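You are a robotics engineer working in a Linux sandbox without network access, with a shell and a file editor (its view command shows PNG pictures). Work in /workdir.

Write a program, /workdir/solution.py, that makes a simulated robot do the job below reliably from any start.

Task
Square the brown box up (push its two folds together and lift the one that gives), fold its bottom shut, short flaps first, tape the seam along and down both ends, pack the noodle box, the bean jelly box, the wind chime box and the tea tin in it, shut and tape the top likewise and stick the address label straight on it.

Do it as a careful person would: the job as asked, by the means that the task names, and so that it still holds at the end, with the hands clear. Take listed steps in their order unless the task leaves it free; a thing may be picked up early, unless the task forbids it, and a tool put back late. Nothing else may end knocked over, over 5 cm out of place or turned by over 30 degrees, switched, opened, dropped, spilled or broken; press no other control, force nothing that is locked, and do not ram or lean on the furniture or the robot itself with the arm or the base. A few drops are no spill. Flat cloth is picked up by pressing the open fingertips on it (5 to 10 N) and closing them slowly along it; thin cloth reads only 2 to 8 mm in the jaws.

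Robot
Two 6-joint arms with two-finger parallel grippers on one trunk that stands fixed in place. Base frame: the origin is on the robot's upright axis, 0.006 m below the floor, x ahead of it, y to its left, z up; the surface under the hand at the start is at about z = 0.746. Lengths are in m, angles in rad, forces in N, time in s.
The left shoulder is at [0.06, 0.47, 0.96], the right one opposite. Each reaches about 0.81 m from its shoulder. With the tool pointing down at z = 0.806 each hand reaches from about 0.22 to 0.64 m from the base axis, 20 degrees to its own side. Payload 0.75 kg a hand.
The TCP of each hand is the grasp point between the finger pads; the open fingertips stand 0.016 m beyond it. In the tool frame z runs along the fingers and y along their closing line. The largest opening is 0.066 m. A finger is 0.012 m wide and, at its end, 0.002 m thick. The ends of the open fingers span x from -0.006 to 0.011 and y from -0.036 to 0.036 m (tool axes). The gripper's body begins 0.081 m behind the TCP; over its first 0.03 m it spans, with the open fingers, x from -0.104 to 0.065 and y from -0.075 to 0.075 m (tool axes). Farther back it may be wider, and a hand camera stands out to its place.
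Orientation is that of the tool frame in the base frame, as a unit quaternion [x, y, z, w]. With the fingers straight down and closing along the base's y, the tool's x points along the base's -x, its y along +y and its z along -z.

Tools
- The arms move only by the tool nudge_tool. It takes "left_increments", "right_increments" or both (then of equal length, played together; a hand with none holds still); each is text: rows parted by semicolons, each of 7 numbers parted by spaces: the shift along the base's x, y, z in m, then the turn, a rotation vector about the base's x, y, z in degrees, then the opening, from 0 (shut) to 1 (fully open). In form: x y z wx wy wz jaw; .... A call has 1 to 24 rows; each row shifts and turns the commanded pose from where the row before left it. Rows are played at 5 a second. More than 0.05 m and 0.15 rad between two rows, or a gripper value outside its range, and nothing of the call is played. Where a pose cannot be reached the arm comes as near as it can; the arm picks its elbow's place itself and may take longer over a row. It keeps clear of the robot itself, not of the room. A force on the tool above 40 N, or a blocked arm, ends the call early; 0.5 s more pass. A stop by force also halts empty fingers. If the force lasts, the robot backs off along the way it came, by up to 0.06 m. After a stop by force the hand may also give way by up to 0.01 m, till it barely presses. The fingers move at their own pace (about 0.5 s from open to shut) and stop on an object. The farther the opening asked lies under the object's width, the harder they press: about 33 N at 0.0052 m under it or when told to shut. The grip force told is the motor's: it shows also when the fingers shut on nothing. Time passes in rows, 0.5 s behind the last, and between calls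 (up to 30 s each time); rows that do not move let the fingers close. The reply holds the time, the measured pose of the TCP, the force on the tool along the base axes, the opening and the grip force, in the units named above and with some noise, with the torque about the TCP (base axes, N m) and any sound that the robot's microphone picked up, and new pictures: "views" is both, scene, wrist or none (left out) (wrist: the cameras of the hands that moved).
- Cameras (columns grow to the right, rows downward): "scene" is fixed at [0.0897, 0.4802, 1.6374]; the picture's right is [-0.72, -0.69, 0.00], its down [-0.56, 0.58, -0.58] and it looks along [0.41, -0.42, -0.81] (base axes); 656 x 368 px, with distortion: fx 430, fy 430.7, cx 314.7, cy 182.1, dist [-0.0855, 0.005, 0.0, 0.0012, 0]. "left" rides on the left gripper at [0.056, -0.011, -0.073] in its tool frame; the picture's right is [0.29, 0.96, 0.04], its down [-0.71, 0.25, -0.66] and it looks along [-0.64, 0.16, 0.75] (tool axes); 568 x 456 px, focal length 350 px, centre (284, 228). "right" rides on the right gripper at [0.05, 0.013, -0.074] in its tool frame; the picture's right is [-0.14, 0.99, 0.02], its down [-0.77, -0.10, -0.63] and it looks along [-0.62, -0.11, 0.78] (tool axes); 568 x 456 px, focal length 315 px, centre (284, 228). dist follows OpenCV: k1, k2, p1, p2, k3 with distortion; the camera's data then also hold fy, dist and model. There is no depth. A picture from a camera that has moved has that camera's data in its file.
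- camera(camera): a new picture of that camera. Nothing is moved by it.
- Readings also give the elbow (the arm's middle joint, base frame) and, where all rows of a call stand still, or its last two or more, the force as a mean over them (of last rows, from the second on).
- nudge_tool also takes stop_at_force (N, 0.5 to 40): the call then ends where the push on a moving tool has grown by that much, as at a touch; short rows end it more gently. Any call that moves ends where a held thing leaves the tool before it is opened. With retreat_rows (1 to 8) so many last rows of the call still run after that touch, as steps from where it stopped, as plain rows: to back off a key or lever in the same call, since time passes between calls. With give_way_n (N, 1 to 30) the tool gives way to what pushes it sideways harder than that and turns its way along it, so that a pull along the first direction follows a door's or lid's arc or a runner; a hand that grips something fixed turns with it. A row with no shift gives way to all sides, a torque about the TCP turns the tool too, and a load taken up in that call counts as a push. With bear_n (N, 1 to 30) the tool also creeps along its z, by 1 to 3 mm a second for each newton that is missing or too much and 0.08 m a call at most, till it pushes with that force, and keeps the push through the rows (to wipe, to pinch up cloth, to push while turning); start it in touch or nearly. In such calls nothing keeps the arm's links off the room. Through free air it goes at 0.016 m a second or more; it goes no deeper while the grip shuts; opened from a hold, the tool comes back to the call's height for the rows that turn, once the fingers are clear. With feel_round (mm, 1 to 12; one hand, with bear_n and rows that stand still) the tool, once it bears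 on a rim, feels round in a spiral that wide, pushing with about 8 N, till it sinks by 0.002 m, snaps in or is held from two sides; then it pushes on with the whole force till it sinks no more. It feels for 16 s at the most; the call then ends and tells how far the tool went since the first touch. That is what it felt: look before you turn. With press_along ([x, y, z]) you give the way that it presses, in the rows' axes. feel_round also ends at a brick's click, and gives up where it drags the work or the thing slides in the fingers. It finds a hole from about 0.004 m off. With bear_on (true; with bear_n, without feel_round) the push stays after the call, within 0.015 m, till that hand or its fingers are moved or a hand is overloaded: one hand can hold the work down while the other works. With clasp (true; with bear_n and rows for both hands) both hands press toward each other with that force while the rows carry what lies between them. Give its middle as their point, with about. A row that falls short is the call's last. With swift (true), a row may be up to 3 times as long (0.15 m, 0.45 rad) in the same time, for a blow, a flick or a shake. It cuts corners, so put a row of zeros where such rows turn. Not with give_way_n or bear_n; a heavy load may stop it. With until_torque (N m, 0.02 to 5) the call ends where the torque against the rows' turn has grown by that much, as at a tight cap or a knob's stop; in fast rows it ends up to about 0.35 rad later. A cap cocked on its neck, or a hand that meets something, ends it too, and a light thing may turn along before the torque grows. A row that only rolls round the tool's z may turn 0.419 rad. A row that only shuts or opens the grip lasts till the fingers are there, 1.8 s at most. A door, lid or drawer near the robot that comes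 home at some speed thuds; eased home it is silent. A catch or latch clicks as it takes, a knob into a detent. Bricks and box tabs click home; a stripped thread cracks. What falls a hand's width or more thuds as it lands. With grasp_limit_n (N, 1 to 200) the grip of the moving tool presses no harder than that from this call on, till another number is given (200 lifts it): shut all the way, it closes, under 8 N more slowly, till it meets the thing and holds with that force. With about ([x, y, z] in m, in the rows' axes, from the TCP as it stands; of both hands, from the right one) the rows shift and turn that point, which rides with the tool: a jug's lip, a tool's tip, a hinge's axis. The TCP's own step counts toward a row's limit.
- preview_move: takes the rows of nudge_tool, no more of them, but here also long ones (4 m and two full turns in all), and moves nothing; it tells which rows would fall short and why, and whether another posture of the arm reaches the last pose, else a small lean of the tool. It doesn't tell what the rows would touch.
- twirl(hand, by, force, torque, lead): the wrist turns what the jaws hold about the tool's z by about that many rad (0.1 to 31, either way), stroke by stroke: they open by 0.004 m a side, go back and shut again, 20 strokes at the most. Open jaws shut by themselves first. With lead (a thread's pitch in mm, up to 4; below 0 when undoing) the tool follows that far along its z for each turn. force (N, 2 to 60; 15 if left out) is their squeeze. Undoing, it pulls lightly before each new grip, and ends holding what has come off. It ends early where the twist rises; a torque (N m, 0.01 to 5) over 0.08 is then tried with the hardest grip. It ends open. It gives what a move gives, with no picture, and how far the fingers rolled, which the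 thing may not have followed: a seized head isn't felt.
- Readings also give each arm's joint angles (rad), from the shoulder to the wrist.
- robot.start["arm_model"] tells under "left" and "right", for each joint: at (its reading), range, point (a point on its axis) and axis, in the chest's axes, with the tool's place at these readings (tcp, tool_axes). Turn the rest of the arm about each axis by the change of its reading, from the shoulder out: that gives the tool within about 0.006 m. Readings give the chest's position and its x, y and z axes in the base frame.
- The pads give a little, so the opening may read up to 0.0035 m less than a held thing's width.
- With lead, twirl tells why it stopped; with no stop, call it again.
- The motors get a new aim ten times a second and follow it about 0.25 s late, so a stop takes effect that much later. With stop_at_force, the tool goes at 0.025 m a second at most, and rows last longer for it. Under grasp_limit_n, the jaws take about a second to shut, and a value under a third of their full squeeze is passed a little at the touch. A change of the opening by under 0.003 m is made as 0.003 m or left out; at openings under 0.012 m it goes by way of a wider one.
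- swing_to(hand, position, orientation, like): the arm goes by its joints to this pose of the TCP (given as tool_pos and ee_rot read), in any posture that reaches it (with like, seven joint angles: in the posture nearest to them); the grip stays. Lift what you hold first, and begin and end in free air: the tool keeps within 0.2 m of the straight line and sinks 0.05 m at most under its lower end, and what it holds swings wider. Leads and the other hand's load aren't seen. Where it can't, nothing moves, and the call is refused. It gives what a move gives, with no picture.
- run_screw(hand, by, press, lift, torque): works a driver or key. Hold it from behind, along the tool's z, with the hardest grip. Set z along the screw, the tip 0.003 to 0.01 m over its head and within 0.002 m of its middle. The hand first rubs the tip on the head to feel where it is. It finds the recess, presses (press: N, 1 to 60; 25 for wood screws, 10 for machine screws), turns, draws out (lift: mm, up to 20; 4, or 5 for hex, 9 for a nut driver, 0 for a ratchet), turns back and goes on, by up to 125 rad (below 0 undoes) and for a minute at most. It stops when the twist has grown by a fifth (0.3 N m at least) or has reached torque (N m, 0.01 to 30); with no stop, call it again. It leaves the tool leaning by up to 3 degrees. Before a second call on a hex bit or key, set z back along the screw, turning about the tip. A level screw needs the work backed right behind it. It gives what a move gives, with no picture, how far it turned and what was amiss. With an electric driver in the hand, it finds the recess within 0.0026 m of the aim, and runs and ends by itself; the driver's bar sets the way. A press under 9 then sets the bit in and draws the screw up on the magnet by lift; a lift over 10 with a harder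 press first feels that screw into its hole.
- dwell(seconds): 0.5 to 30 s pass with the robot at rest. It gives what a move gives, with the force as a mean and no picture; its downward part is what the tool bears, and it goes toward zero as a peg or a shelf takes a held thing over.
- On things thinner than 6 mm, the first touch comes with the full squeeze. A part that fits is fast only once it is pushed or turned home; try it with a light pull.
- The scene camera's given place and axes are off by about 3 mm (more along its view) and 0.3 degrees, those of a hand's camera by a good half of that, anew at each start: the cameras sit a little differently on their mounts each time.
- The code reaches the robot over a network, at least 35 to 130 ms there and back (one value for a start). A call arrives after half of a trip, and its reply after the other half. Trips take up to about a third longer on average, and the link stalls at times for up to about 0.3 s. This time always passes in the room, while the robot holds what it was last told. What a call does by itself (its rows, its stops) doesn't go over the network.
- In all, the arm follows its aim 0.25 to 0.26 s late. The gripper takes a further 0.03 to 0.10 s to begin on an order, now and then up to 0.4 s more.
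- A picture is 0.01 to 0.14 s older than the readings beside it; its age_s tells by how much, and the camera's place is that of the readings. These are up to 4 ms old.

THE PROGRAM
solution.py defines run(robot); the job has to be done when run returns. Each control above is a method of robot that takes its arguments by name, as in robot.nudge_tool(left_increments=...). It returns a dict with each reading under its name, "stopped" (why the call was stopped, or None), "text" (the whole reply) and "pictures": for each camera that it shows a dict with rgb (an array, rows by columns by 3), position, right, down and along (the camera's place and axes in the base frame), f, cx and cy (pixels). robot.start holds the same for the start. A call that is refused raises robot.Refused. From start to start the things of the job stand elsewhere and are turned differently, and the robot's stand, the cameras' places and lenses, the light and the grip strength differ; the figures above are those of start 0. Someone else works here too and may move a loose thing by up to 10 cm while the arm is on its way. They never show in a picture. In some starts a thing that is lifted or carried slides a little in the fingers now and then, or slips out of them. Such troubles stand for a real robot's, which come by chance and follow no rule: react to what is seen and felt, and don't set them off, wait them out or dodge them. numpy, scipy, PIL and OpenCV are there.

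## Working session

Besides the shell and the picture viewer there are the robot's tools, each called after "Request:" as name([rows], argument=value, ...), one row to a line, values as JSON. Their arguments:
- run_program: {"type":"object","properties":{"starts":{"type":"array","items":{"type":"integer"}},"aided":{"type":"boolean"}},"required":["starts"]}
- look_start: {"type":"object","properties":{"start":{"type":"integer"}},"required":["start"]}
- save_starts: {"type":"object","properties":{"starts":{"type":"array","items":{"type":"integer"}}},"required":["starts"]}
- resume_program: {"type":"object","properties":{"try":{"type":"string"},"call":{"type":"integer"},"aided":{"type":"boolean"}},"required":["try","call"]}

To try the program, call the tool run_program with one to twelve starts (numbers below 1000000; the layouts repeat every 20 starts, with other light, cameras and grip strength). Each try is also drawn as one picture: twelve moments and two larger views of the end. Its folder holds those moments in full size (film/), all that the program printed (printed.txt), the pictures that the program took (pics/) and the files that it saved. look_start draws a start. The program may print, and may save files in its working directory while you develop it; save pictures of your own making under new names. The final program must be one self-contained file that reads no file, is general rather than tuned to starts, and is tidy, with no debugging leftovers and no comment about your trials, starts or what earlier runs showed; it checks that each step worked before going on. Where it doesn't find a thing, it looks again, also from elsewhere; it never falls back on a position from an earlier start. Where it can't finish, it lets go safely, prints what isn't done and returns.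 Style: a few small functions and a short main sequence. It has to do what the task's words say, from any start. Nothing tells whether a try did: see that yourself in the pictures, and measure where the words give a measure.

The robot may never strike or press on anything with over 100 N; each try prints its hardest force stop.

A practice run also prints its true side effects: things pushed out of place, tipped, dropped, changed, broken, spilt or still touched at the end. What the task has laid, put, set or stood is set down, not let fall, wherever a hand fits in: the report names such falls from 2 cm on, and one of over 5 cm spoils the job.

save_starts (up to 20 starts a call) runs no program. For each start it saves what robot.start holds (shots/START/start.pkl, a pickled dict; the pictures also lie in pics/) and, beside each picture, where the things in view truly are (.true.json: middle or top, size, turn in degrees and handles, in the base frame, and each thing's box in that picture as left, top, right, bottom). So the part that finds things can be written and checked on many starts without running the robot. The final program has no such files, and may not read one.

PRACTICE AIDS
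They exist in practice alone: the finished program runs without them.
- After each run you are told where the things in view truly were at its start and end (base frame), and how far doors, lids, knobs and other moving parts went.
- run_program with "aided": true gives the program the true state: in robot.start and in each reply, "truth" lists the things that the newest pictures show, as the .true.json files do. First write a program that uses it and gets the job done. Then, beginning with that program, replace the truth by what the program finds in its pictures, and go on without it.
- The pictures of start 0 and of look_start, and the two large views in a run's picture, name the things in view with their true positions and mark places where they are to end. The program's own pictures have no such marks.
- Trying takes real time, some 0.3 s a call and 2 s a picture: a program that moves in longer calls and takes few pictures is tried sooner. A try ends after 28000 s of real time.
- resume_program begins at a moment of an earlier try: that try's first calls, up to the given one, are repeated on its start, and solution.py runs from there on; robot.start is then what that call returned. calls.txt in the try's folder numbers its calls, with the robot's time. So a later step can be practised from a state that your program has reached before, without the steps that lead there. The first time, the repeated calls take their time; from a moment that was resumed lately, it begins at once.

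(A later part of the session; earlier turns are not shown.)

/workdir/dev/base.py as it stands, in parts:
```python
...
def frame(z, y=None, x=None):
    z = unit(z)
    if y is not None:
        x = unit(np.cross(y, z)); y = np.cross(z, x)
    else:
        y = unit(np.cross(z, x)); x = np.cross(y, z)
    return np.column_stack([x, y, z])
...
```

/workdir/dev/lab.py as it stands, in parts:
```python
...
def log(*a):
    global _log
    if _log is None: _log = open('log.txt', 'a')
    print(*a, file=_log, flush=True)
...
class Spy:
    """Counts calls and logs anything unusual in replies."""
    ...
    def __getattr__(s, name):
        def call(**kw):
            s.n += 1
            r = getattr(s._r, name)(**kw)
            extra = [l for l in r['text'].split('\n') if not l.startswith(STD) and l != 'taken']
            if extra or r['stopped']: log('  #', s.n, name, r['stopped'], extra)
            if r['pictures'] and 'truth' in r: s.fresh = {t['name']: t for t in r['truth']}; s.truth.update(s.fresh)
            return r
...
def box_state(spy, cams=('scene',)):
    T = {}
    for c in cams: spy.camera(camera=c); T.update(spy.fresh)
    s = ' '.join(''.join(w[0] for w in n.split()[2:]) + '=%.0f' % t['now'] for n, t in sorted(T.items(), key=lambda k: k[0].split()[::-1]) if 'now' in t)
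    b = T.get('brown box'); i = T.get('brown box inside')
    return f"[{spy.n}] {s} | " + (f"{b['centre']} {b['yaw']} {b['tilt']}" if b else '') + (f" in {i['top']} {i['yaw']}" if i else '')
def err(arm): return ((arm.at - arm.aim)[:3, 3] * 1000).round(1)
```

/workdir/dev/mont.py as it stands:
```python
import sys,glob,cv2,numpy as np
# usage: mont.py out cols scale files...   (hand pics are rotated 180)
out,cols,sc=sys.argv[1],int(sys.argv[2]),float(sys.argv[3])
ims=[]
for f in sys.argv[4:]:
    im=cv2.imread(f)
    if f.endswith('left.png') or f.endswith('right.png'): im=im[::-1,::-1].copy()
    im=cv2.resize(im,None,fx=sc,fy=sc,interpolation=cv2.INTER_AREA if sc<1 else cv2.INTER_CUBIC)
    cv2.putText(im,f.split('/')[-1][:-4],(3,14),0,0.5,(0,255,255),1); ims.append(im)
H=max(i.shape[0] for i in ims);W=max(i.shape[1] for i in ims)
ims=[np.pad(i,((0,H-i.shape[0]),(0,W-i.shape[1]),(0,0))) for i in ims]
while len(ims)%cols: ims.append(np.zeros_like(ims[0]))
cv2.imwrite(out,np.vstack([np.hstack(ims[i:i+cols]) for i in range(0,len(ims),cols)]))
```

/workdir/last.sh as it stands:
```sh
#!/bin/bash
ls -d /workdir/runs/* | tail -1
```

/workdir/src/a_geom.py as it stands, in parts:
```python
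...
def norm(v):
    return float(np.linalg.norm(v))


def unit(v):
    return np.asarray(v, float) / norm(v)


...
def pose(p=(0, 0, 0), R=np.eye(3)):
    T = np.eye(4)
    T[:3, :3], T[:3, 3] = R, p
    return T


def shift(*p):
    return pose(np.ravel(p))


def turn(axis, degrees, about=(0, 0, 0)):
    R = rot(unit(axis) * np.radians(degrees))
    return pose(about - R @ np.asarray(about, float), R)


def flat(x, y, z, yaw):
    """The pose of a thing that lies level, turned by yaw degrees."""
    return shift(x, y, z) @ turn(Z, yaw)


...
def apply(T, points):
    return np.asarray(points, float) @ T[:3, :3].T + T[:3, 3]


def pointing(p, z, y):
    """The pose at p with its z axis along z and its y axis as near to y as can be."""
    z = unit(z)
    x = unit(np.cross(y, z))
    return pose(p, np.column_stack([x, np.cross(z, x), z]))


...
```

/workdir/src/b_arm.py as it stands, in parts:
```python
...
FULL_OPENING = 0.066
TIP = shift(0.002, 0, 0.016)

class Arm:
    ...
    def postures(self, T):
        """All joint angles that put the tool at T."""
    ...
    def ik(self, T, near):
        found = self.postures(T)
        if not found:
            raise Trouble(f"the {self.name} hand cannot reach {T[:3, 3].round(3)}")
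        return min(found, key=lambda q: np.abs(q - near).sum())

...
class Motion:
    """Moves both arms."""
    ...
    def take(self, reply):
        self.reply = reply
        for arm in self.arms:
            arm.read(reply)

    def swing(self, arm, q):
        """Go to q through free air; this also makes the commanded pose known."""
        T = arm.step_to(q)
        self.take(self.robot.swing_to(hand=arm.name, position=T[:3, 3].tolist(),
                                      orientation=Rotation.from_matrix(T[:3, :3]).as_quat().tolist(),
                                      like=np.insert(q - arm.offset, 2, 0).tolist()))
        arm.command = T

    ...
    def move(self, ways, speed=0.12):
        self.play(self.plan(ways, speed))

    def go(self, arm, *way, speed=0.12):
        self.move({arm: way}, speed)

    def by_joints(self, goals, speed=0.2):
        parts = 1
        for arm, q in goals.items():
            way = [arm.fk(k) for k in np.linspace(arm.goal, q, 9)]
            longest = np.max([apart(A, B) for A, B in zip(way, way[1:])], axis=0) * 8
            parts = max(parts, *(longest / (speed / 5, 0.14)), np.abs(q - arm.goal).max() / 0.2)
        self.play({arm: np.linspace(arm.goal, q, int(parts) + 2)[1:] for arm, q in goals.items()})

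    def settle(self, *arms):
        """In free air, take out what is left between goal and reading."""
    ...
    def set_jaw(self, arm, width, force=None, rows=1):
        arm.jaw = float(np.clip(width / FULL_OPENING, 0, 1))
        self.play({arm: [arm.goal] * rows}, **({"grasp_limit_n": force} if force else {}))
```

View /workdir/tmp/a.png

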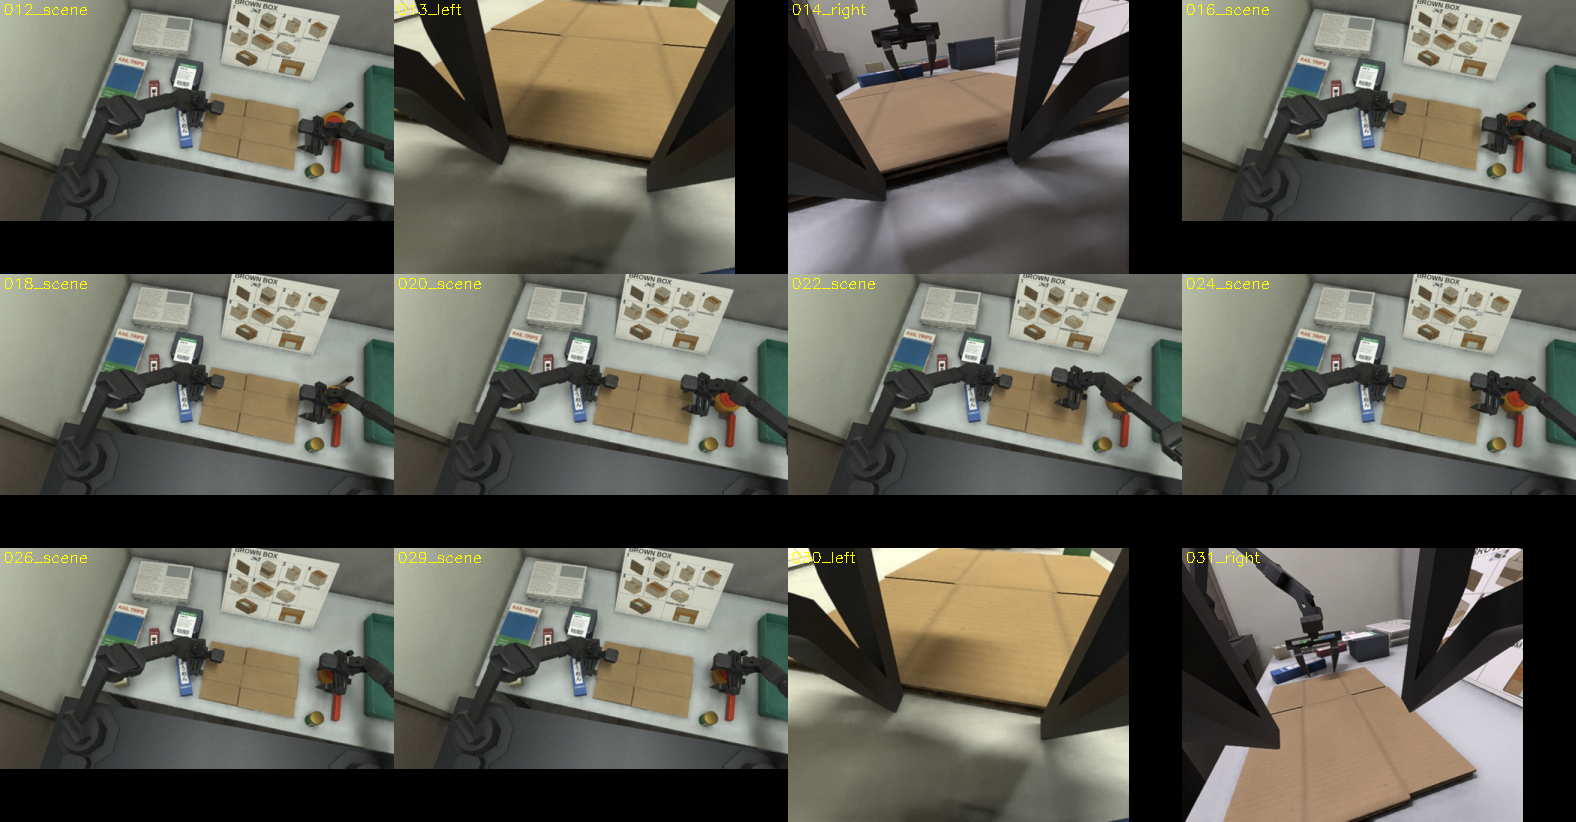

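```bash
cd /workdir; cat > src/c_view.py <<'EOF'
# ---------------------------------------------------------------- pictures


class View:
    """A picture with its camera. For a hand camera the pose follows the arm's calibration."""

    def __init__(self, picture, arm=None):
        self.rgb = np.asarray(picture["rgb"]).astype(np.float32)
        self.height, self.width = self.rgb.shape[:2]
        self.f = vec(picture["f"], picture.get("fy", picture["f"]))
        self.c = vec(picture["cx"], picture["cy"]) - 0.5
        self.dist = np.array(picture.get("dist", np.zeros(5)), float)
        self.T = camera_pose(picture)
        self.arm = arm
        if arm:
            self.reading = arm.ik(self.T @ inv(arm.camera), arm.reading) if arm.postures(self.T @ inv(arm.camera)) else arm.reading
            self.opening = arm.width
            self.update()

    def update(self):
        self.T = self.arm.fk(self.reading + self.arm.offset) @ self.arm.camera

    def project(self, points, T=None):
        v = apply(inv(self.T if T is None else T), points)
        depth = np.maximum(v[..., 2], 1e-3)
        x, y = v[..., 0] / depth, v[..., 1] / depth
        k1, k2, p1, p2, k3 = self.dist
        r2 = np.minimum(x * x + y * y, 2.0)
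        gain = 1 + r2 * (k1 + r2 * (k2 + r2 * k3))
        return np.stack([x * gain + 2 * p1 * x * y + p2 * (r2 + 2 * x * x),
                         y * gain + p1 * (r2 + 2 * y * y) + 2 * p2 * x * y], -1) * self.f + self.c

    def rays(self, pixels):
        K = np.array([[self.f[0], 0, self.c[0]], [0, self.f[1], self.c[1]], [0, 0, 1]])
        xy = cv2.undistortPoints(np.asarray(pixels, float).reshape(-1, 1, 2), K, self.dist).reshape(-1, 2)
        return np.c_[xy, np.ones(len(xy))] @ self.T[:3, :3].T

    def on_level(self, pixels, z):
        rays = self.rays(pixels)
        return self.T[:3, 3] + rays * (z - self.T[2, 3]) / rays[:, 2:]

    def sample(self, pixels, image=None):
        """Values at a grid of pixels, NaN outside the picture."""
        grid = np.clip(pixels, -9, 9999).astype(np.float32)
        return cv2.remap(self.rgb if image is None else image, grid[..., 0], grid[..., 1], cv2.INTER_LINEAR,
                         borderValue=(np.nan,) * 3)


def camera_pose(picture):
    axes = np.column_stack([picture["right"], picture["down"], picture["along"]])
    return pose(picture["position"], Rotation.from_matrix(axes).as_matrix())


def camera_mount(name, reply):
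    """The hand camera's pose in the tool frame."""
    tool = pose(reply[name + "_tool_pos"], Rotation.from_quat(reply[name + "_ee_rot"]).as_matrix())
    return inv(tool) @ camera_pose(reply["pictures"][name])


EOF
cat >> dev/lab.py <<'EOF'
def ortho(v, T, xr, yr, res=0.0004, grid=0.02):
    """Picture resampled on the xy plane of pose T, x to the right and y up, with a grid."""
    xs = np.arange(*xr, res); ys = np.arange(*yr, res)[::-1]
    G = np.stack([*np.meshgrid(xs, ys), np.zeros((len(ys), len(xs)))], -1)
    im = np.nan_to_num(v.sample(v.project(apply(T, G)))).astype(np.uint8)[..., ::-1].copy()
    if grid:
        o = im.copy()
        for g in np.arange(np.ceil(xr[0]/grid), xr[1]/grid) * grid:
            c = int((g - xr[0]) / res); cv2.line(o, (c, 0), (c, len(ys)), (0, 255, 0) if abs(g) > 1e-6 else (0, 0, 255))
        for g in np.arange(np.ceil(yr[0]/grid), yr[1]/grid) * grid:
            r = int((ys[0] - g) / res); cv2.line(o, (0, r), (len(xs), r), (0, 255, 0) if abs(g) > 1e-6 else (0, 0, 255))
        im = cv2.addWeighted(im, 0.7, o, 0.3, 0)
        for g in np.arange(np.ceil(xr[0]/grid), xr[1]/grid) * grid: cv2.putText(im, '%d' % round(g*1000), (int((g - xr[0]) / res) + 1, 10), 0, 0.35, (0, 0, 255))
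        for g in np.arange(np.ceil(yr[0]/grid), yr[1]/grid) * grid: cv2.putText(im, '%d' % round(g*1000), (1, int((ys[0] - g) / res) - 1), 0, 0.35, (0, 0, 255))
    return im
EOF
cat > solution.py <<'EOF'
import sys; sys.path.insert(0,'/workdir/dev')
from lab import *
def run(robot):
    spy=Spy(robot); m=Motion(spy,robot.start); L,R=m.arms
    L.offset=vec(-0.2,-0.1,0.1,0,0.6,-1.1)*0.03; R.offset=vec(0.1,0.1,-0.1,0,-0.3,1.2)*0.03
    for a in m.arms:
        a.camera=camera_mount(a.name,robot.start); m.swing(a,vec(0.3,-0.3,1.9,0,1.4,0.3))
    ims=[]
    def eye(target,d):
        ray=L.camera[:3,:3]@unit(vec(0,-120,330))
        T=pointing(target+Y*d,-Y,X)@inv(pointing(L.camera[:3,3],ray,Y))
        m.swing(L,L.ik(T,vec(0,0,0,0,1,0))); m.settle(L); return View(spy.camera(camera='left')['pictures']['left'],L)
    P=vec(0.42,-0.12,1.0)
    for y in (Y,-X):
        m.swing(R,R.ik(pointing(P,-Z,y),R.goal)); m.settle(R)
        pl=R.at@(pointing((0,0,0),Y,-Z) if y is Y else pointing((0,0,0),-X,-Z))
        m.set_jaw(R,0 if y is Y else 0.066)
        v=eye(P+Z*0.09,0.45); ims.append(ortho(v,pl,(-0.14,0.1),(-0.03,0.25)))
        m.set_jaw(R,0)
        v=eye(P+Z*0.02,0.19); ims.append(ortho(v,pl,(-0.04,0.04),(-0.025,0.087),0.00016,0.01))
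        eye(P+Z*0.09,0.45)
    cv2.imwrite('/workdir/tmp/a.png',(np.hstack([i[:699] for i in ims])/255.)**0.6*255)
EOF
```

```text
(no output)
```

Request:
run_program(starts=[7], aided=true)

```text
start 7: the program ran to its end; ended at 27 s after 26 calls; force stops 0; side effects: none; picture: runs/008_start7/film.png
truly, at the start (base frame, m): brown box middle [0.408, 0.0, 0.734], turned -92.0 degrees; noodle box middle [0.359, 0.19, 0.747], turned -71.0 degrees; brown box inside top [0.363, 0.002, 0.815], turned -92.0 degrees; bean jelly box middle [0.491, 0.348, 0.746], turned 104.0 degrees; wind chime box middle [0.297, 0.438, 0.758], turned -158.0 degrees; tea tin middle [0.269, -0.338, 0.766], turned -99.0 degrees; address label middle [0.567, 0.223, 0.807], turned -92.0 degrees; brown box back wall middle [0.401, -0.16, 0.743], turned to 178.0 degrees (shut 90.0, open 0.0); brown box back top flap middle [0.493, -0.164, 0.743], turned to 0.0 degrees (shut 90.0, open 0.0); brown box back bottom flap middle [0.31, -0.156, 0.743], turned to 0.0 degrees (shut 90.0, open 0.0); brown box left wall middle [0.409, 0.035, 0.74], turned to 2.0 degrees (shut 90.0, open 0.0); brown box front top flap middle [0.499, -0.004, 0.734], turned to 0.0 degrees (shut 90.0, open 0.0); brown box front bottom flap middle [0.317, 0.003, 0.734], turned to 0.0 degrees (shut 90.0, open 0.0); brown box left top flap middle [0.497, 0.031, 0.74], turned to 0.0 degrees (shut 90.0, open 0.0); brown box left bottom flap middle [0.322, 0.038, 0.74], turned to 0.0 degrees (shut 90.0, open 0.0); red tape gun middle [0.432, -0.417, 0.761], turned -4.0 degrees
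truly, at the end (base frame, m): noodle box middle [0.359, 0.19, 0.747], turned -71.0 degrees; brown box inside top [0.363, 0.002, 0.815], turned -92.0 degrees; bean jelly box middle [0.491, 0.348, 0.746], turned 104.0 degrees; wind chime box middle [0.297, 0.438, 0.758], turned -158.0 degrees; tea tin middle [0.269, -0.338, 0.766], turned -99.0 degrees; address label middle [0.567, 0.223, 0.807], turned -92.0 degrees; brown box back wall middle [0.401, -0.16, 0.743], turned to 178.0 degrees (shut 90.0, open 0.0); brown box back top flap middle [0.493, -0.164, 0.743], turned to 0.0 degrees (shut 90.0, open 0.0); brown box back bottom flap middle [0.31, -0.156, 0.743], turned to 0.0 degrees (shut 90.0, open 0.0); brown box front top flap middle [0.499, -0.004, 0.734], turned to 0.0 degrees (shut 90.0, open 0.0); brown box left wall middle [0.409, 0.035, 0.74], turned to 2.0 degrees (shut 90.0, open 0.0); brown box left top flap middle [0.497, 0.031, 0.74], turned to 0.0 degrees (shut 90.0, open 0.0); brown box front bottom flap middle [0.317, 0.003, 0.734], turned to 0.0 degrees (shut 90.0, open 0.0); brown box left bottom flap middle [0.322, 0.038, 0.74], turned to 0.0 degrees (shut 90.0, open 0.0); red tape gun middle [0.432, -0.417, 0.761], turned -4.0 degrees; label feeder middle [0.593, 0.222, 0.769], turned -92.0 degrees
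truly, parts that move: brown box back wall turns from 90 (shut) to 0 (open) degrees: 178 at the start, 178 to 178 on the way, 178 at the end; brown box back top flap turns from 90 (shut) to 0 (open) degrees: 0 at the start, 0 to 0 on the way, 0 at the end; brown box back bottom flap turns from 90 (shut) to 0 (open) degrees: 0 at the start, 0 to 0 on the way, 0 at the end; brown box left wall turns from 90 (shut) to 0 (open) degrees: 2 at the start, 2 to 2 on the way, 2 at the end; brown box front top flap turns from 90 (shut) to 0 (open) degrees: 0 at the start, 0 to 0 on the way, 0 at the end; brown box front bottom flap turns from 90 (shut) to 0 (open) degrees: 0 at the start, 0 to 0 on the way, 0 at the end; brown box left top flap turns from 90 (shut) to 0 (open) degrees: 0 at the start, 0 to 0 on the way, 0 at the end; brown box left bottom flap turns from 90 (shut) to 0 (open) degrees: 0 at the start, 0 to 0 on the way, 0 at the end
[ WARN:0@24.258] global loadsave.cpp:1063 imwrite_ Unsupported depth image for selected encoder is fallbacked to CV_8U.
```

View /workdir/tmp/a.png

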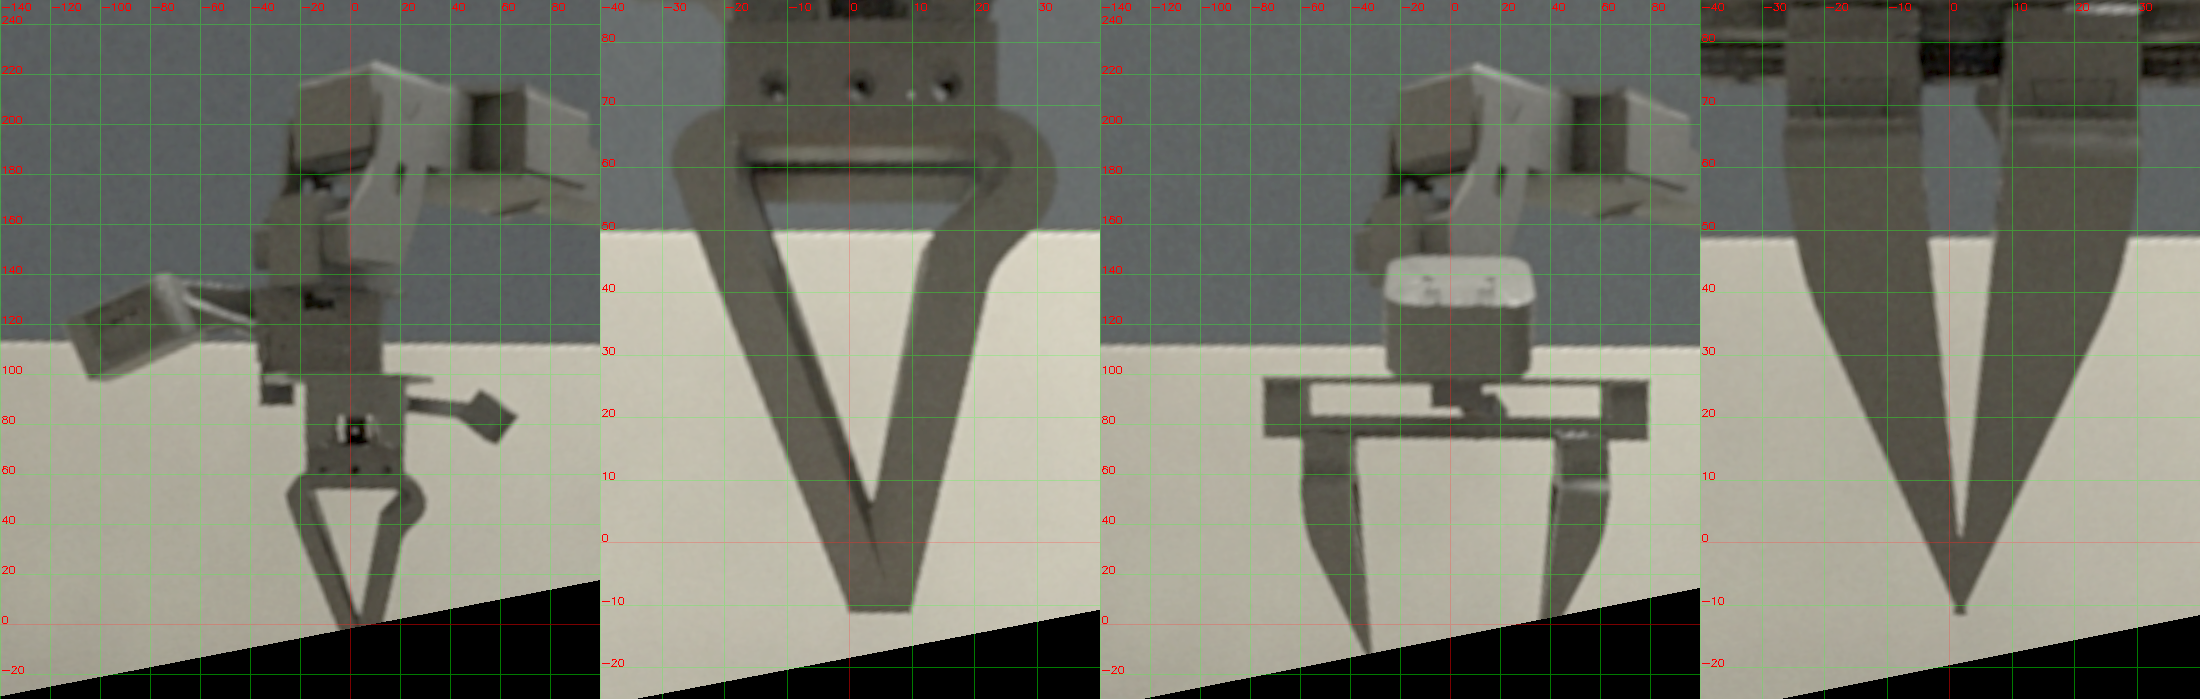

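```bash
cd /workdir; sed -i 's/TIP = shift(0.002, 0, 0.016)/TIP = shift(0.003, 0, 0.016)/' src/b_arm.py
cat > solution.py <<'EOF'
import sys; sys.path.insert(0,'/workdir/dev')
from lab import *
def tip(B,p,z,y): return B@pointing(p,z,y)@inv(TIP)
def run(robot):
    spy=Spy(robot); m=Motion(spy,robot.start); L,R=m.arms
    L.offset=vec(-0.2,-0.1,0.1,0,0.6,-1.1)*0.03; R.offset=vec(0.1,0.1,-0.1,0,-0.3,1.2)*0.03
    for a in m.arms: m.swing(a,vec(0.3,-0.3,1.9,0,1.4,0.3))
    B=flat(0.408,0.0,0.732,-92.3)
    def lp(u,w,t): return tip(B,(u,0,w),(sin(t),0,-cos(t)),Y)
    def rp(u,w,t): return tip(B,(u,0,w),(-sin(t),0,-cos(t)),-Y)
    m.by_joints({L:L.ik(lp(-0.127,0.1,20),L.goal),R:R.ik(rp(0.295,0.1,30),R.goal)})
    m.move({L:[lp(-0.127,0.03,20)],R:[rp(0.295,0.03,30)]})
    m.settle(L,R)
    m.move({L:[lp(-0.127,-0.004,20)],R:[rp(0.295,-0.004,30)]},0.05); log(err(L),err(R))
    m.go(R,rp(0.295,0.006,30))
    def arc(a): return rp(0.115+0.16*cos(a)+0.004*sin(a)+0.004-0.009*max(0,1-a/40),0.004+0.16*sin(a)*(1-0.12*min(a,90)/90),30)
    m.go(R,rp(0.262,0.006,30),speed=0.03); log(err(L),err(R),L.force,R.force)
    B=B@shift(-0.008,0,0)
    log(box_state(spy,('scene','left','right')))
    for a0,a1 in ((2,10),(10,30),(30,60),(60,90)):
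        m.go(R,*[arc(a) for a in np.linspace(a0,a1,5)[1:]],speed=0.04); log(a1,err(L),err(R),L.force,R.force)
        log(box_state(spy))
    m.go(R,rp(0.17,0.14,25),speed=0.04); log(box_state(spy))
    m.go(R,rp(0.25,0.10,25),speed=0.04); log(box_state(spy))
    spy.dwell(seconds=10); log(box_state(spy,('scene','left','right')))
EOF
```

```text
(no output)
```

Request:
run_program(starts=[7], aided=true)

```text
start 7: the program crashed; ended at 23 s after 18 calls; force stops 1, the hardest at 40 N; side effects: gift box right is still touched; gift box back is still touched; gift box left is still touched; picture: runs/009_start7/film.png
truly, at the start (base frame, m): brown box middle [0.408, 0.0, 0.734], turned -92.0 degrees; noodle box middle [0.359, 0.19, 0.747], turned -71.0 degrees; brown box inside top [0.363, 0.002, 0.815], turned -92.0 degrees; bean jelly box middle [0.491, 0.348, 0.746], turned 104.0 degrees; wind chime box middle [0.297, 0.438, 0.758], turned -158.0 degrees; tea tin middle [0.269, -0.338, 0.766], turned -99.0 degrees; address label middle [0.567, 0.223, 0.807], turned -92.0 degrees; brown box back wall middle [0.401, -0.16, 0.743], turned to 178.0 degrees (shut 90.0, open 0.0); brown box back top flap middle [0.493, -0.164, 0.743], turned to 0.0 degrees (shut 90.0, open 0.0); brown box back bottom flap middle [0.31, -0.156, 0.743], turned to 0.0 degrees (shut 90.0, open 0.0); brown box left wall middle [0.409, 0.035, 0.74], turned to 2.0 degrees (shut 90.0, open 0.0); brown box front top flap middle [0.499, -0.004, 0.734], turned to 0.0 degrees (shut 90.0, open 0.0); brown box front bottom flap middle [0.317, 0.003, 0.734], turned to 0.0 degrees (shut 90.0, open 0.0); brown box left top flap middle [0.497, 0.031, 0.74], turned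 to 0.0 degrees (shut 90.0, open 0.0); brown box left bottom flap middle [0.322, 0.038, 0.74], turned to 0.0 degrees (shut 90.0, open 0.0); red tape gun middle [0.432, -0.417, 0.761], turned -4.0 degrees
truly, at the end (base frame, m): brown box middle [0.411, 0.005, 0.734], turned -93.0 degrees; noodle box middle [0.359, 0.19, 0.747], turned -71.0 degrees; bean jelly box middle [0.491, 0.348, 0.746], turned 104.0 degrees; wind chime box middle [0.297, 0.438, 0.758], turned -158.0 degrees; tea tin middle [0.269, -0.338, 0.766], turned -99.0 degrees; address label middle [0.567, 0.223, 0.807], turned -92.0 degrees; brown box left wall middle [0.416, 0.091, 0.811], turned to 67.4 degrees (shut 90.0, open 0.0); brown box right wall middle [0.403, -0.142, 0.809], turned to 67.4 degrees (shut 90.0, open 0.0); brown box left top flap middle [0.503, 0.086, 0.811], turned to 0.0 degrees (shut 90.0, open 0.0); brown box left bottom flap middle [0.328, 0.096, 0.811], turned to 0.0 degrees (shut 90.0, open 0.0); brown box right top flap middle [0.49, -0.147, 0.808], turned to -0.0 degrees (shut 90.0, open 0.0); brown box back wall middle [0.407, -0.057, 0.885], turned to 112.6 degrees (shut 90.0, open 0.0); brown box back top flap middle [0.499, -0.062, 0.885], turned to 0.0 degrees (shut 90.0, open 0.0); brown box right bottom flap middle [0.315, -0.137, 0.808], turned to -0.0 degrees (shut 90.0, open 0.0); brown box front top flap middle [0.502, 0.0, 0.734], turned to -0.0 degrees (shut 90.0, open 0.0); brown box front bottom flap middle [0.32, 0.01, 0.734], turned to -0.0 degrees (shut 90.0, open 0.0)
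truly, parts that move: brown box back wall turns from 90 (shut) to 0 (open) degrees: 178 at the start, 112.6 to 178 on the way, 112.6 at the end; brown box back top flap turns from 90 (shut) to 0 (open) degrees: 0 at the start, 0 to 0 on the way, 0 at the end; brown box back bottom flap turns from 90 (shut) to 0 (open) degrees: 0 at the start, 0 to 0 on the way, 0 at the end; brown box left wall turns from 90 (shut) to 0 (open) degrees: 2 at the start, 2 to 67.4 on the way, 67.4 at the end; brown box front top flap turns from 90 (shut) to 0 (open) degrees: 0 at the start, 0 to 0 on the way, -0 at the end; brown box front bottom flap turns from 90 (shut) to 0 (open) degrees: 0 at the start, 0 to 0 on the way, -0 at the end; brown box left top flap turns from 90 (shut) to 0 (open) degrees: 0 at the start, 0 to 0 on the way, 0 at the end; brown box left bottom flap turns from 90 (shut) to 0 (open) degrees: 0 at the start, 0 to 0 on the way, 0 at the end
Traceback (most recent call last):
  File "solution.py", line 21, in run
    m.go(R,*[arc(a) for a in np.linspace(a0,a1,5)[1:]],speed=0.04); log(a1,err(L),err(R),L.force,R.force)
    ~~~~^^^^^^^^^^^^^^^^^^^^^^^^^^^^^^^^^^^^^^^^^^^^^^^^^^^^^^^^^^
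  File "/workdir/src/b_arm.py", line 158, in go
    self.move({arm: way}, speed)
    ~~~~~~~~~^^^^^^^^^^^^^^^^^^^
  File "/workdir/src/b_arm.py", line 155, in move
    self.play(self.plan(ways, speed))
    ~~~~~~~~~^^^^^^^^^^^^^^^^^^^^^^^^
  File "/workdir/src/b_arm.py", line 138, in play
    raise Trouble(f"a move was cut short: {self.reply['stopped']}")
lab.Trouble: a move was cut short: stopped in row 9 (right hand): the force on the tool passed its limit at 40 N (the readings are from after the stop); the commanded pose is now the measured one
```

```bash
cd /workdir; D=$(./last.sh); cat $D/log.txt; python3 dev/mont.py tmp/a.png 4 0.6 $(ls $D/pics/*.png | tail -n 8)
```

```text
[0.1 0.1 7.1] [ 0.3 -0.5  5.8]
[0.8 0.7 7.1] [ 1.5 -8.7 -3. ] [-16.2  15.9  24.1] [ -9.3 -11.4   6.3]
[11] bbf=0 fbf=0 lbf=0 rbf=-0 btf=0 ftf=0 ltf=0 rtf=-0 bw=178 lw=2 rw=2 | [0.409, 0.006, 0.734] -93.0 0 in [0.365, 0.009, 0.815] -93.0
10 [0.8 0.7 7.1] [ 2.6 -6.8 -3.7] [-16.6  15.4  22.7] [ 9.7 -4.4 -8.2]
[13] lbf=0 rbf=-0 ftf=0 ltf=0 rtf=-0 bw=178 lw=2 rw=2 | [0.41, 0.007, 0.74] -92.0 3 in [0.365, 0.013, 0.822] -92.0
30 [0.8 0.7 7.1] [ 2.  -9.  -3.9] [-16.7  14.4  21.9] [-2.4 -9.3 -7.7]
[15] fbf=0 lbf=0 rbf=-0 ftf=-0 ltf=0 rtf=-0 bw=160 lw=20 rw=20 | [0.409, 0.006, 0.741] -93.0 4 in [0.365, 0.013, 0.822] -93.0
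60 [0.8 0.7 7.1] [ 4.1 -5.7  3. ] [-15.2  13.2  21.1] [-2.9 -9.1  0.5]
[17] lbf=0 rbf=-0 btf=0 ftf=-0 ltf=0 rtf=-0 bw=123 lw=57 rw=57 | [0.409, 0.005, 0.734] -93.0 0 in [0.365, 0.006, 0.816] -93.0
  # 18 nudge_tool stopped in row 9 (right hand): the force on the tool passed its limit at 40 N (the readings are from after the stop); the commanded pose is now the measured one ['stops so far: 1, the hardest at 40 N', 'stopped in row 9 (right hand): the force on the tool passed its limit at 40 N (the readings are from after the stop); the commanded pose is now the measured one']
```

View /workdir/tmp/a.png

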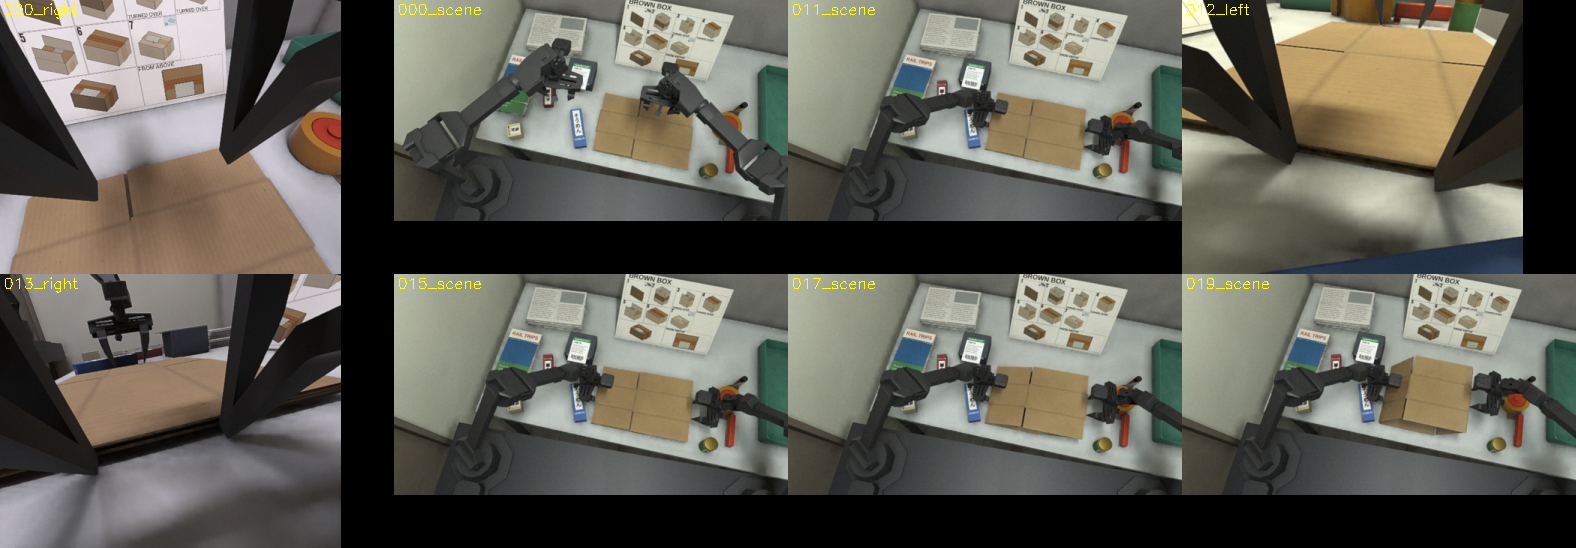

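```bash
cd /workdir; cat >> dev/lab.py <<'EOF'
import os
def save(m, name, **extra):
    """Checkpoint: resume with resume_program(try, call=n)."""
    spy = m.robot; m.take(spy.dwell(seconds=0.5)); m.robot = None
    os.makedirs('/workdir/ckpt', exist_ok=True)
    pickle.dump((m, spy.n, spy.truth, extra), open('/workdir/ckpt/%s.pkl' % key(m.reply), 'wb')); m.robot = spy
    log('CKPT', name, os.path.basename(os.getcwd()), 'call', spy.n, 't', m.reply['clock'])
def key(r): return '%.1f_%.4f_%.4f' % (r['clock'], sum(r['left_tool_pos']), sum(r['right_tool_pos']))
def load(robot):
    k = vec(*map(float, key(robot.start).split('_')))
    f = min(glob.glob('/workdir/ckpt/*.pkl'), key=lambda f: norm((vec(*map(float, os.path.basename(f)[:-4].split('_'))) - k) * (0.001, 1, 1)))
    m, n, truth, extra = pickle.load(open(f, 'rb')); m.robot = Spy(robot, n); m.robot.truth = truth
    if key(robot.start) != os.path.basename(f)[:-4]: log('loaded', f, key(robot.start))
    m.take(robot.start)
    return m, m.robot, extra
def guard(f):
    def run(robot):
        try: f(robot)
        except Exception: log(''.join(traceback.format_exc().splitlines(True)[-7:]))
    return run
def tip(B,p,z,y): return B@pointing(p,z,y)@inv(TIP)
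EOF
sed -i "s/if extra or r\['stopped'\]: log('  #', s.n, name, r\['stopped'\], extra)/if extra: log('  #', s.n, name, extra)/" dev/lab.py
cat > solution.py <<'EOF'
import sys; sys.path.insert(0,'/workdir/dev')
from lab import *
@guard
def run(robot):
    spy=Spy(robot); m=Motion(spy,robot.start); L,R=m.arms
    L.offset=vec(-0.2,-0.1,0.1,0,0.6,-1.1)*0.03; R.offset=vec(0.1,0.1,-0.1,0,-0.3,1.2)*0.03
    for a in m.arms: a.camera=camera_mount(a.name,robot.start); m.swing(a,vec(0.3,-0.3,1.9,0,1.4,0.3))
    B=flat(0.408,0.0,0.732,-92.3)
    def lp(u,w,t): return tip(B,(u,0,w),(sin(t),0,-cos(t)),Y)
    def rp(u,w,t): return tip(B,(u,0,w),(-sin(t),0,-cos(t)),-Y)
    m.by_joints({L:L.ik(lp(-0.127,0.1,20),L.goal),R:R.ik(rp(0.295,0.1,30),R.goal)})
    m.move({L:[lp(-0.127,0.03,20)],R:[rp(0.295,0.03,30)]})
    m.settle(L,R)
    m.move({L:[lp(-0.127,0.001,20)],R:[rp(0.295,0.006,30)]},0.05); log(err(L),err(R))
    def arc(a):
        r=0.16-0.025*np.clip((a-30)/40,0,1)
        return rp(0.115+r*cos(a)+0.004*sin(a)+0.004-0.009*max(0,1-a/40),0.004+r*sin(a),30+50*np.clip((a-30)/60,0,1))
    m.go(R,rp(0.262,0.006,30),speed=0.03)
    B=B@shift(-0.008,0,0)
    m.go(R,*[arc(a) for a in np.linspace(2,50,12)[1:]],speed=0.04); log(box_state(spy))
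    m.go(L,lp(-0.119,0.004,48)); log(err(L),err(R),L.force,R.force,box_state(spy))
    for a in (70,80,90):
        m.go(R,arc(a-5),arc(a),speed=0.04); log(a,err(L),err(R),L.force,R.force,box_state(spy))
    save(m,'sq',B=B)
    m.go(R,arc(80),arc(65),arc(50),arc(50)@shift(0,0,-0.05),speed=0.04); log(box_state(spy))
    spy.dwell(seconds=10); log(box_state(spy,('scene','left','right')))
EOF
```

```text
(no output)
```

Request:
run_program(starts=[7], aided=true)

```text
start 7: the program ran to its end; ended at 43 s after 26 calls; force stops 0; side effects: gift noodles is still touched; picture: runs/010_start7/film.png
truly, at the start (base frame, m): brown box middle [0.408, 0.0, 0.734], turned -92.0 degrees; noodle box middle [0.359, 0.19, 0.747], turned -71.0 degrees; brown box inside top [0.363, 0.002, 0.815], turned -92.0 degrees; bean jelly box middle [0.491, 0.348, 0.746], turned 104.0 degrees; wind chime box middle [0.297, 0.438, 0.758], turned -158.0 degrees; tea tin middle [0.269, -0.338, 0.766], turned -99.0 degrees; address label middle [0.567, 0.223, 0.807], turned -92.0 degrees; brown box back wall middle [0.401, -0.16, 0.743], turned to 178.0 degrees (shut 90.0, open 0.0); brown box back top flap middle [0.493, -0.164, 0.743], turned to 0.0 degrees (shut 90.0, open 0.0); brown box back bottom flap middle [0.31, -0.156, 0.743], turned to 0.0 degrees (shut 90.0, open 0.0); brown box left wall middle [0.409, 0.035, 0.74], turned to 2.0 degrees (shut 90.0, open 0.0); brown box front top flap middle [0.499, -0.004, 0.734], turned to 0.0 degrees (shut 90.0, open 0.0); brown box front bottom flap middle [0.317, 0.003, 0.734], turned to 0.0 degrees (shut 90.0, open 0.0); brown box left top flap middle [0.497, 0.031, 0.74], turned to 0.0 degrees (shut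 90.0, open 0.0); brown box left bottom flap middle [0.322, 0.038, 0.74], turned to 0.0 degrees (shut 90.0, open 0.0); red tape gun middle [0.432, -0.417, 0.761], turned -4.0 degrees
truly, at the end (base frame, m): brown box middle [0.417, 0.013, 0.734], turned -92.0 degrees; noodle box middle [0.36, 0.192, 0.747], turned -72.0 degrees; brown box inside top [0.373, 0.015, 0.815], turned -92.0 degrees; bean jelly box middle [0.491, 0.348, 0.746], turned 104.0 degrees; wind chime box middle [0.297, 0.438, 0.758], turned -158.0 degrees; tea tin middle [0.269, -0.338, 0.766], turned -99.0 degrees; address label middle [0.567, 0.223, 0.807], turned -92.0 degrees; brown box left wall middle [0.419, 0.053, 0.763], turned to 18.6 degrees (shut 90.0, open 0.0); brown box left bottom flap middle [0.331, 0.056, 0.763], turned to 0.0 degrees (shut 90.0, open 0.0); brown box left top flap middle [0.506, 0.05, 0.763], turned to 0.0 degrees (shut 90.0, open 0.0); brown box front bottom flap middle [0.326, 0.016, 0.734], turned to -0.0 degrees (shut 90.0, open 0.0); brown box front top flap middle [0.509, 0.01, 0.734], turned to 0.5 degrees (shut 90.0, open 0.0); brown box back wall middle [0.412, -0.138, 0.789], turned to 161.4 degrees (shut 90.0, open 0.0); brown box right bottom flap middle [0.324, -0.175, 0.759], turned to 0.1 degrees (shut 90.0, open 0.0); brown box back bottom flap middle [0.321, -0.135, 0.789], turned to 0.0 degrees (shut 90.0, open 0.0); brown box back top flap middle [0.504, -0.141, 0.789], turned to 0.0 degrees (shut 90.0, open 0.0)
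truly, parts that move: brown box back wall turns from 90 (shut) to 0 (open) degrees: 178 at the start, 104.5 to 178 on the way, 161.4 at the end; brown box back top flap turns from 90 (shut) to 0 (open) degrees: 0 at the start, 0 to 0 on the way, 0 at the end; brown box back bottom flap turns from 90 (shut) to 0 (open) degrees: 0 at the start, 0 to 0 on the way, 0 at the end; brown box left wall turns from 90 (shut) to 0 (open) degrees: 2 at the start, 2 to 75.5 on the way, 18.6 at the end; brown box front top flap turns from 90 (shut) to 0 (open) degrees: 0 at the start, 0 to 0.5 on the way, 0.5 at the end; brown box front bottom flap turns from 90 (shut) to 0 (open) degrees: 0 at the start, 0 to 0 on the way, -0 at the end; brown box left top flap turns from 90 (shut) to 0 (open) degrees: 0 at the start, 0 to 0 on the way, 0 at the end; brown box left bottom flap turns from 90 (shut) to 0 (open) degrees: 0 at the start, 0 to 0 on the way, 0 at the end
```

```bash
cd /workdir; D=$(./last.sh); cat $D/log.txt
```

```text
[0.3 0.7 3. ] [-0.   0.1  0.9]
[11] bbf=0 fbf=0 lbf=0 rbf=-0 btf=0 ftf=0 ltf=0 bw=130 lw=50 | [0.409, 0.006, 0.734] -93.0 0 in [0.364, 0.008, 0.816] -93.0
[4.4 1.3 8.3] [ 4.1 -4.3  3.1] [-2.3  4.8 18.2] [ 0.3 -7.8  8.4] [13] bbf=0 fbf=0 lbf=0 rbf=-0 btf=0 ftf=0 ltf=0 bw=128 lw=52 | [0.41, 0.008, 0.74] -94.0 3
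70 [4.8 1.3 9. ] [ 5.5  0.9 20.3] [-1.8  4.  17.9] [-14.3 -11.1  22.7] [15] bbf=0 fbf=0 lbf=0 rbf=-0 btf=0 ftf=0 ltf=0 rtf=-0 bw=104 lw=76 | [0.41, 0.008, 0.741] -93.0 3
80 [5.1 1.1 9.2] [ 1.3 -1.1  1.4] [-1.5  4.  17.6] [-9.  -4.8  5.1] [17] bbf=0 lbf=0 rbf=-0 btf=0 ltf=0 rtf=-0 bw=140 lw=40 rw=40 | [0.415, 0.012, 0.78] -92.0 17 in [0.373, 0.038, 0.859] -92.0
90 [5.1 1.1 9.2] [ 1.9 -2.1  3.2] [-1.8  2.8 17.1] [-9.5 -6.4  5.6] [19] bbf=0 lbf=0 rbf=-0 btf=0 ltf=0 rtf=-0 bw=137 lw=43 rw=43 | [0.415, 0.015, 0.788] -92.0 22 in [0.374, 0.047, 0.865] -92.0
CKPT sq 010_start7 call 20 t 27.4
[22] bbf=0 fbf=-0 lbf=0 rbf=0 btf=0 ftf=0 ltf=0 bw=161 lw=19 | [0.417, 0.013, 0.734] -92.0 0 in [0.373, 0.015, 0.815] -92.0
[26] bbf=0 fbf=-0 lbf=0 rbf=0 btf=0 ftf=0 ltf=0 bw=161 lw=19 | [0.417, 0.013, 0.734] -92.0 0 in [0.373, 0.015, 0.815] -92.0
```

```bash
cd /workdir; cat > solution.py <<'EOF'
import sys; sys.path.insert(0,'/workdir/dev')
from lab import *
@guard
def run(robot):
    spy=Spy(robot); m=Motion(spy,robot.start); L,R=m.arms
    L.offset=vec(-0.2,-0.1,0.1,0,0.6,-1.1)*0.03; R.offset=vec(0.1,0.1,-0.1,0,-0.3,1.2)*0.03
    for a in m.arms: a.camera=camera_mount(a.name,robot.start); m.swing(a,vec(0.3,-0.3,1.9,0,1.4,0.3))
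    B=flat(0.408,0.0,0.732,-92.3)@shift(0.08,0,0)
    CORNER=shift(-0.002,0,0.016)
    def hand(a,half,w,t,roll=0): return B@shift(0,0,w)@turn(X,roll)@pointing((a.sign*half,0,0),(-a.sign*sin(t),0,-cos(t)),-a.sign*Y)@inv(CORNER)
    def both(*steps,speed=0.06): m.move({a:[hand(a,*s) for s in steps] for a in m.arms},speed)
    m.by_joints({a:a.ik(hand(a,0.205,0.1,25),a.goal) for a in m.arms})
    both((0.205,0.03,25)); m.settle(L,R)
    m.move({L:[hand(L,0.205,0.0075,25)],R:[hand(R,0.205,0.009,25)]},0.05); log(err(L),err(R))
    m.move({L:[hand(L,0.190,0.0075,25)],R:[hand(R,0.190,0.009,25)]},0.03); log(err(L),err(R),L.force,R.force)
    def st(a,roll=0):
        D=np.sqrt(0.23**2+0.16**2+2*0.23*0.16*cos(a)); h=0.23*0.16*sin(a)/D
        return D/2+np.interp(a,[2,40],[-0.005,0.001]),h+0.009,np.interp(a,[10,70],[25,85]),roll
    for a0,a1 in ((2,10),(10,30),(30,60),(60,90),(90,120),(120,140)):
        both(*[st(a) for a in np.linspace(a0,a1,5)[1:]]); log(a1,err(L),err(R),L.force,R.force)
        log(box_state(spy,('scene','left','right')))
        if a1 in (60,140): save(m,a1,B=B)
    for a in (130,120,110,100,90,80,70):
        both(st(a)); log(a,box_state(spy))
EOF
```

```text
(no output)
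```

Request:
run_program(starts=[7], aided=true)

```text
start 7: the program ran to its end; ended at 35 s after 46 calls; force stops 0; side effects: none; picture: runs/011_start7/film.png
truly, at the start (base frame, m): brown box middle [0.408, 0.0, 0.734], turned -92.0 degrees; noodle box middle [0.359, 0.19, 0.747], turned -71.0 degrees; brown box inside top [0.363, 0.002, 0.815], turned -92.0 degrees; bean jelly box middle [0.491, 0.348, 0.746], turned 104.0 degrees; wind chime box middle [0.297, 0.438, 0.758], turned -158.0 degrees; tea tin middle [0.269, -0.338, 0.766], turned -99.0 degrees; address label middle [0.567, 0.223, 0.807], turned -92.0 degrees; brown box back wall middle [0.401, -0.16, 0.743], turned to 178.0 degrees (shut 90.0, open 0.0); brown box back top flap middle [0.493, -0.164, 0.743], turned to 0.0 degrees (shut 90.0, open 0.0); brown box back bottom flap middle [0.31, -0.156, 0.743], turned to 0.0 degrees (shut 90.0, open 0.0); brown box left wall middle [0.409, 0.035, 0.74], turned to 2.0 degrees (shut 90.0, open 0.0); brown box front top flap middle [0.499, -0.004, 0.734], turned to 0.0 degrees (shut 90.0, open 0.0); brown box front bottom flap middle [0.317, 0.003, 0.734], turned to 0.0 degrees (shut 90.0, open 0.0); brown box left top flap middle [0.497, 0.031, 0.74], turned to 0.0 degrees (shut 90.0, open 0.0); brown box left bottom flap middle [0.322, 0.038, 0.74], turned to 0.0 degrees (shut 90.0, open 0.0); red tape gun middle [0.432, -0.417, 0.761], turned -4.0 degrees
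truly, at the end (base frame, m): noodle box middle [0.359, 0.19, 0.747], turned -71.0 degrees; brown box inside top [0.362, 0.001, 0.815], turned -93.0 degrees; bean jelly box middle [0.491, 0.348, 0.746], turned 104.0 degrees; wind chime box middle [0.297, 0.438, 0.758], turned -158.0 degrees; tea tin middle [0.269, -0.338, 0.766], turned -99.0 degrees; address label middle [0.567, 0.223, 0.807], turned -92.0 degrees; brown box left wall middle [0.408, 0.034, 0.74], turned to 2.0 degrees (shut 90.0, open 0.0); brown box back wall middle [0.399, -0.161, 0.743], turned to 178.0 degrees (shut 90.0, open 0.0); brown box left top flap middle [0.496, 0.03, 0.74], turned to 0.0 degrees (shut 90.0, open 0.0); brown box left bottom flap middle [0.321, 0.038, 0.74], turned to 0.0 degrees (shut 90.0, open 0.0); brown box back top flap middle [0.49, -0.165, 0.743], turned to 0.0 degrees (shut 90.0, open 0.0); brown box back bottom flap middle [0.308, -0.156, 0.743], turned to 0.0 degrees (shut 90.0, open 0.0); brown box front top flap middle [0.498, -0.005, 0.734], turned to -0.0 degrees (shut 90.0, open 0.0); brown box front bottom flap middle [0.316, 0.004, 0.734], turned to 0.0 degrees (shut 90.0, open 0.0); red tape gun middle [0.432, -0.417, 0.761], turned -4.0 degrees; label feeder middle [0.593, 0.222, 0.769], turned -92.0 degrees
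truly, parts that move: brown box back wall turns from 90 (shut) to 0 (open) degrees: 178 at the start, 178 to 178 on the way, 178 at the end; brown box back top flap turns from 90 (shut) to 0 (open) degrees: 0 at the start, 0 to 0 on the way, 0 at the end; brown box back bottom flap turns from 90 (shut) to 0 (open) degrees: 0 at the start, 0 to 0 on the way, 0 at the end; brown box left wall turns from 90 (shut) to 0 (open) degrees: 2 at the start, 2 to 2 on the way, 2 at the end; brown box front top flap turns from 90 (shut) to 0 (open) degrees: 0 at the start, 0 to 0 on the way, -0 at the end; brown box front bottom flap turns from 90 (shut) to 0 (open) degrees: 0 at the start, 0 to 0 on the way, 0 at the end; brown box left top flap turns from 90 (shut) to 0 (open) degrees: 0 at the start, 0 to 0 on the way, 0 at the end; brown box left bottom flap turns from 90 (shut) to 0 (open) degrees: 0 at the start, 0 to 0 on the way, 0 at the end
```

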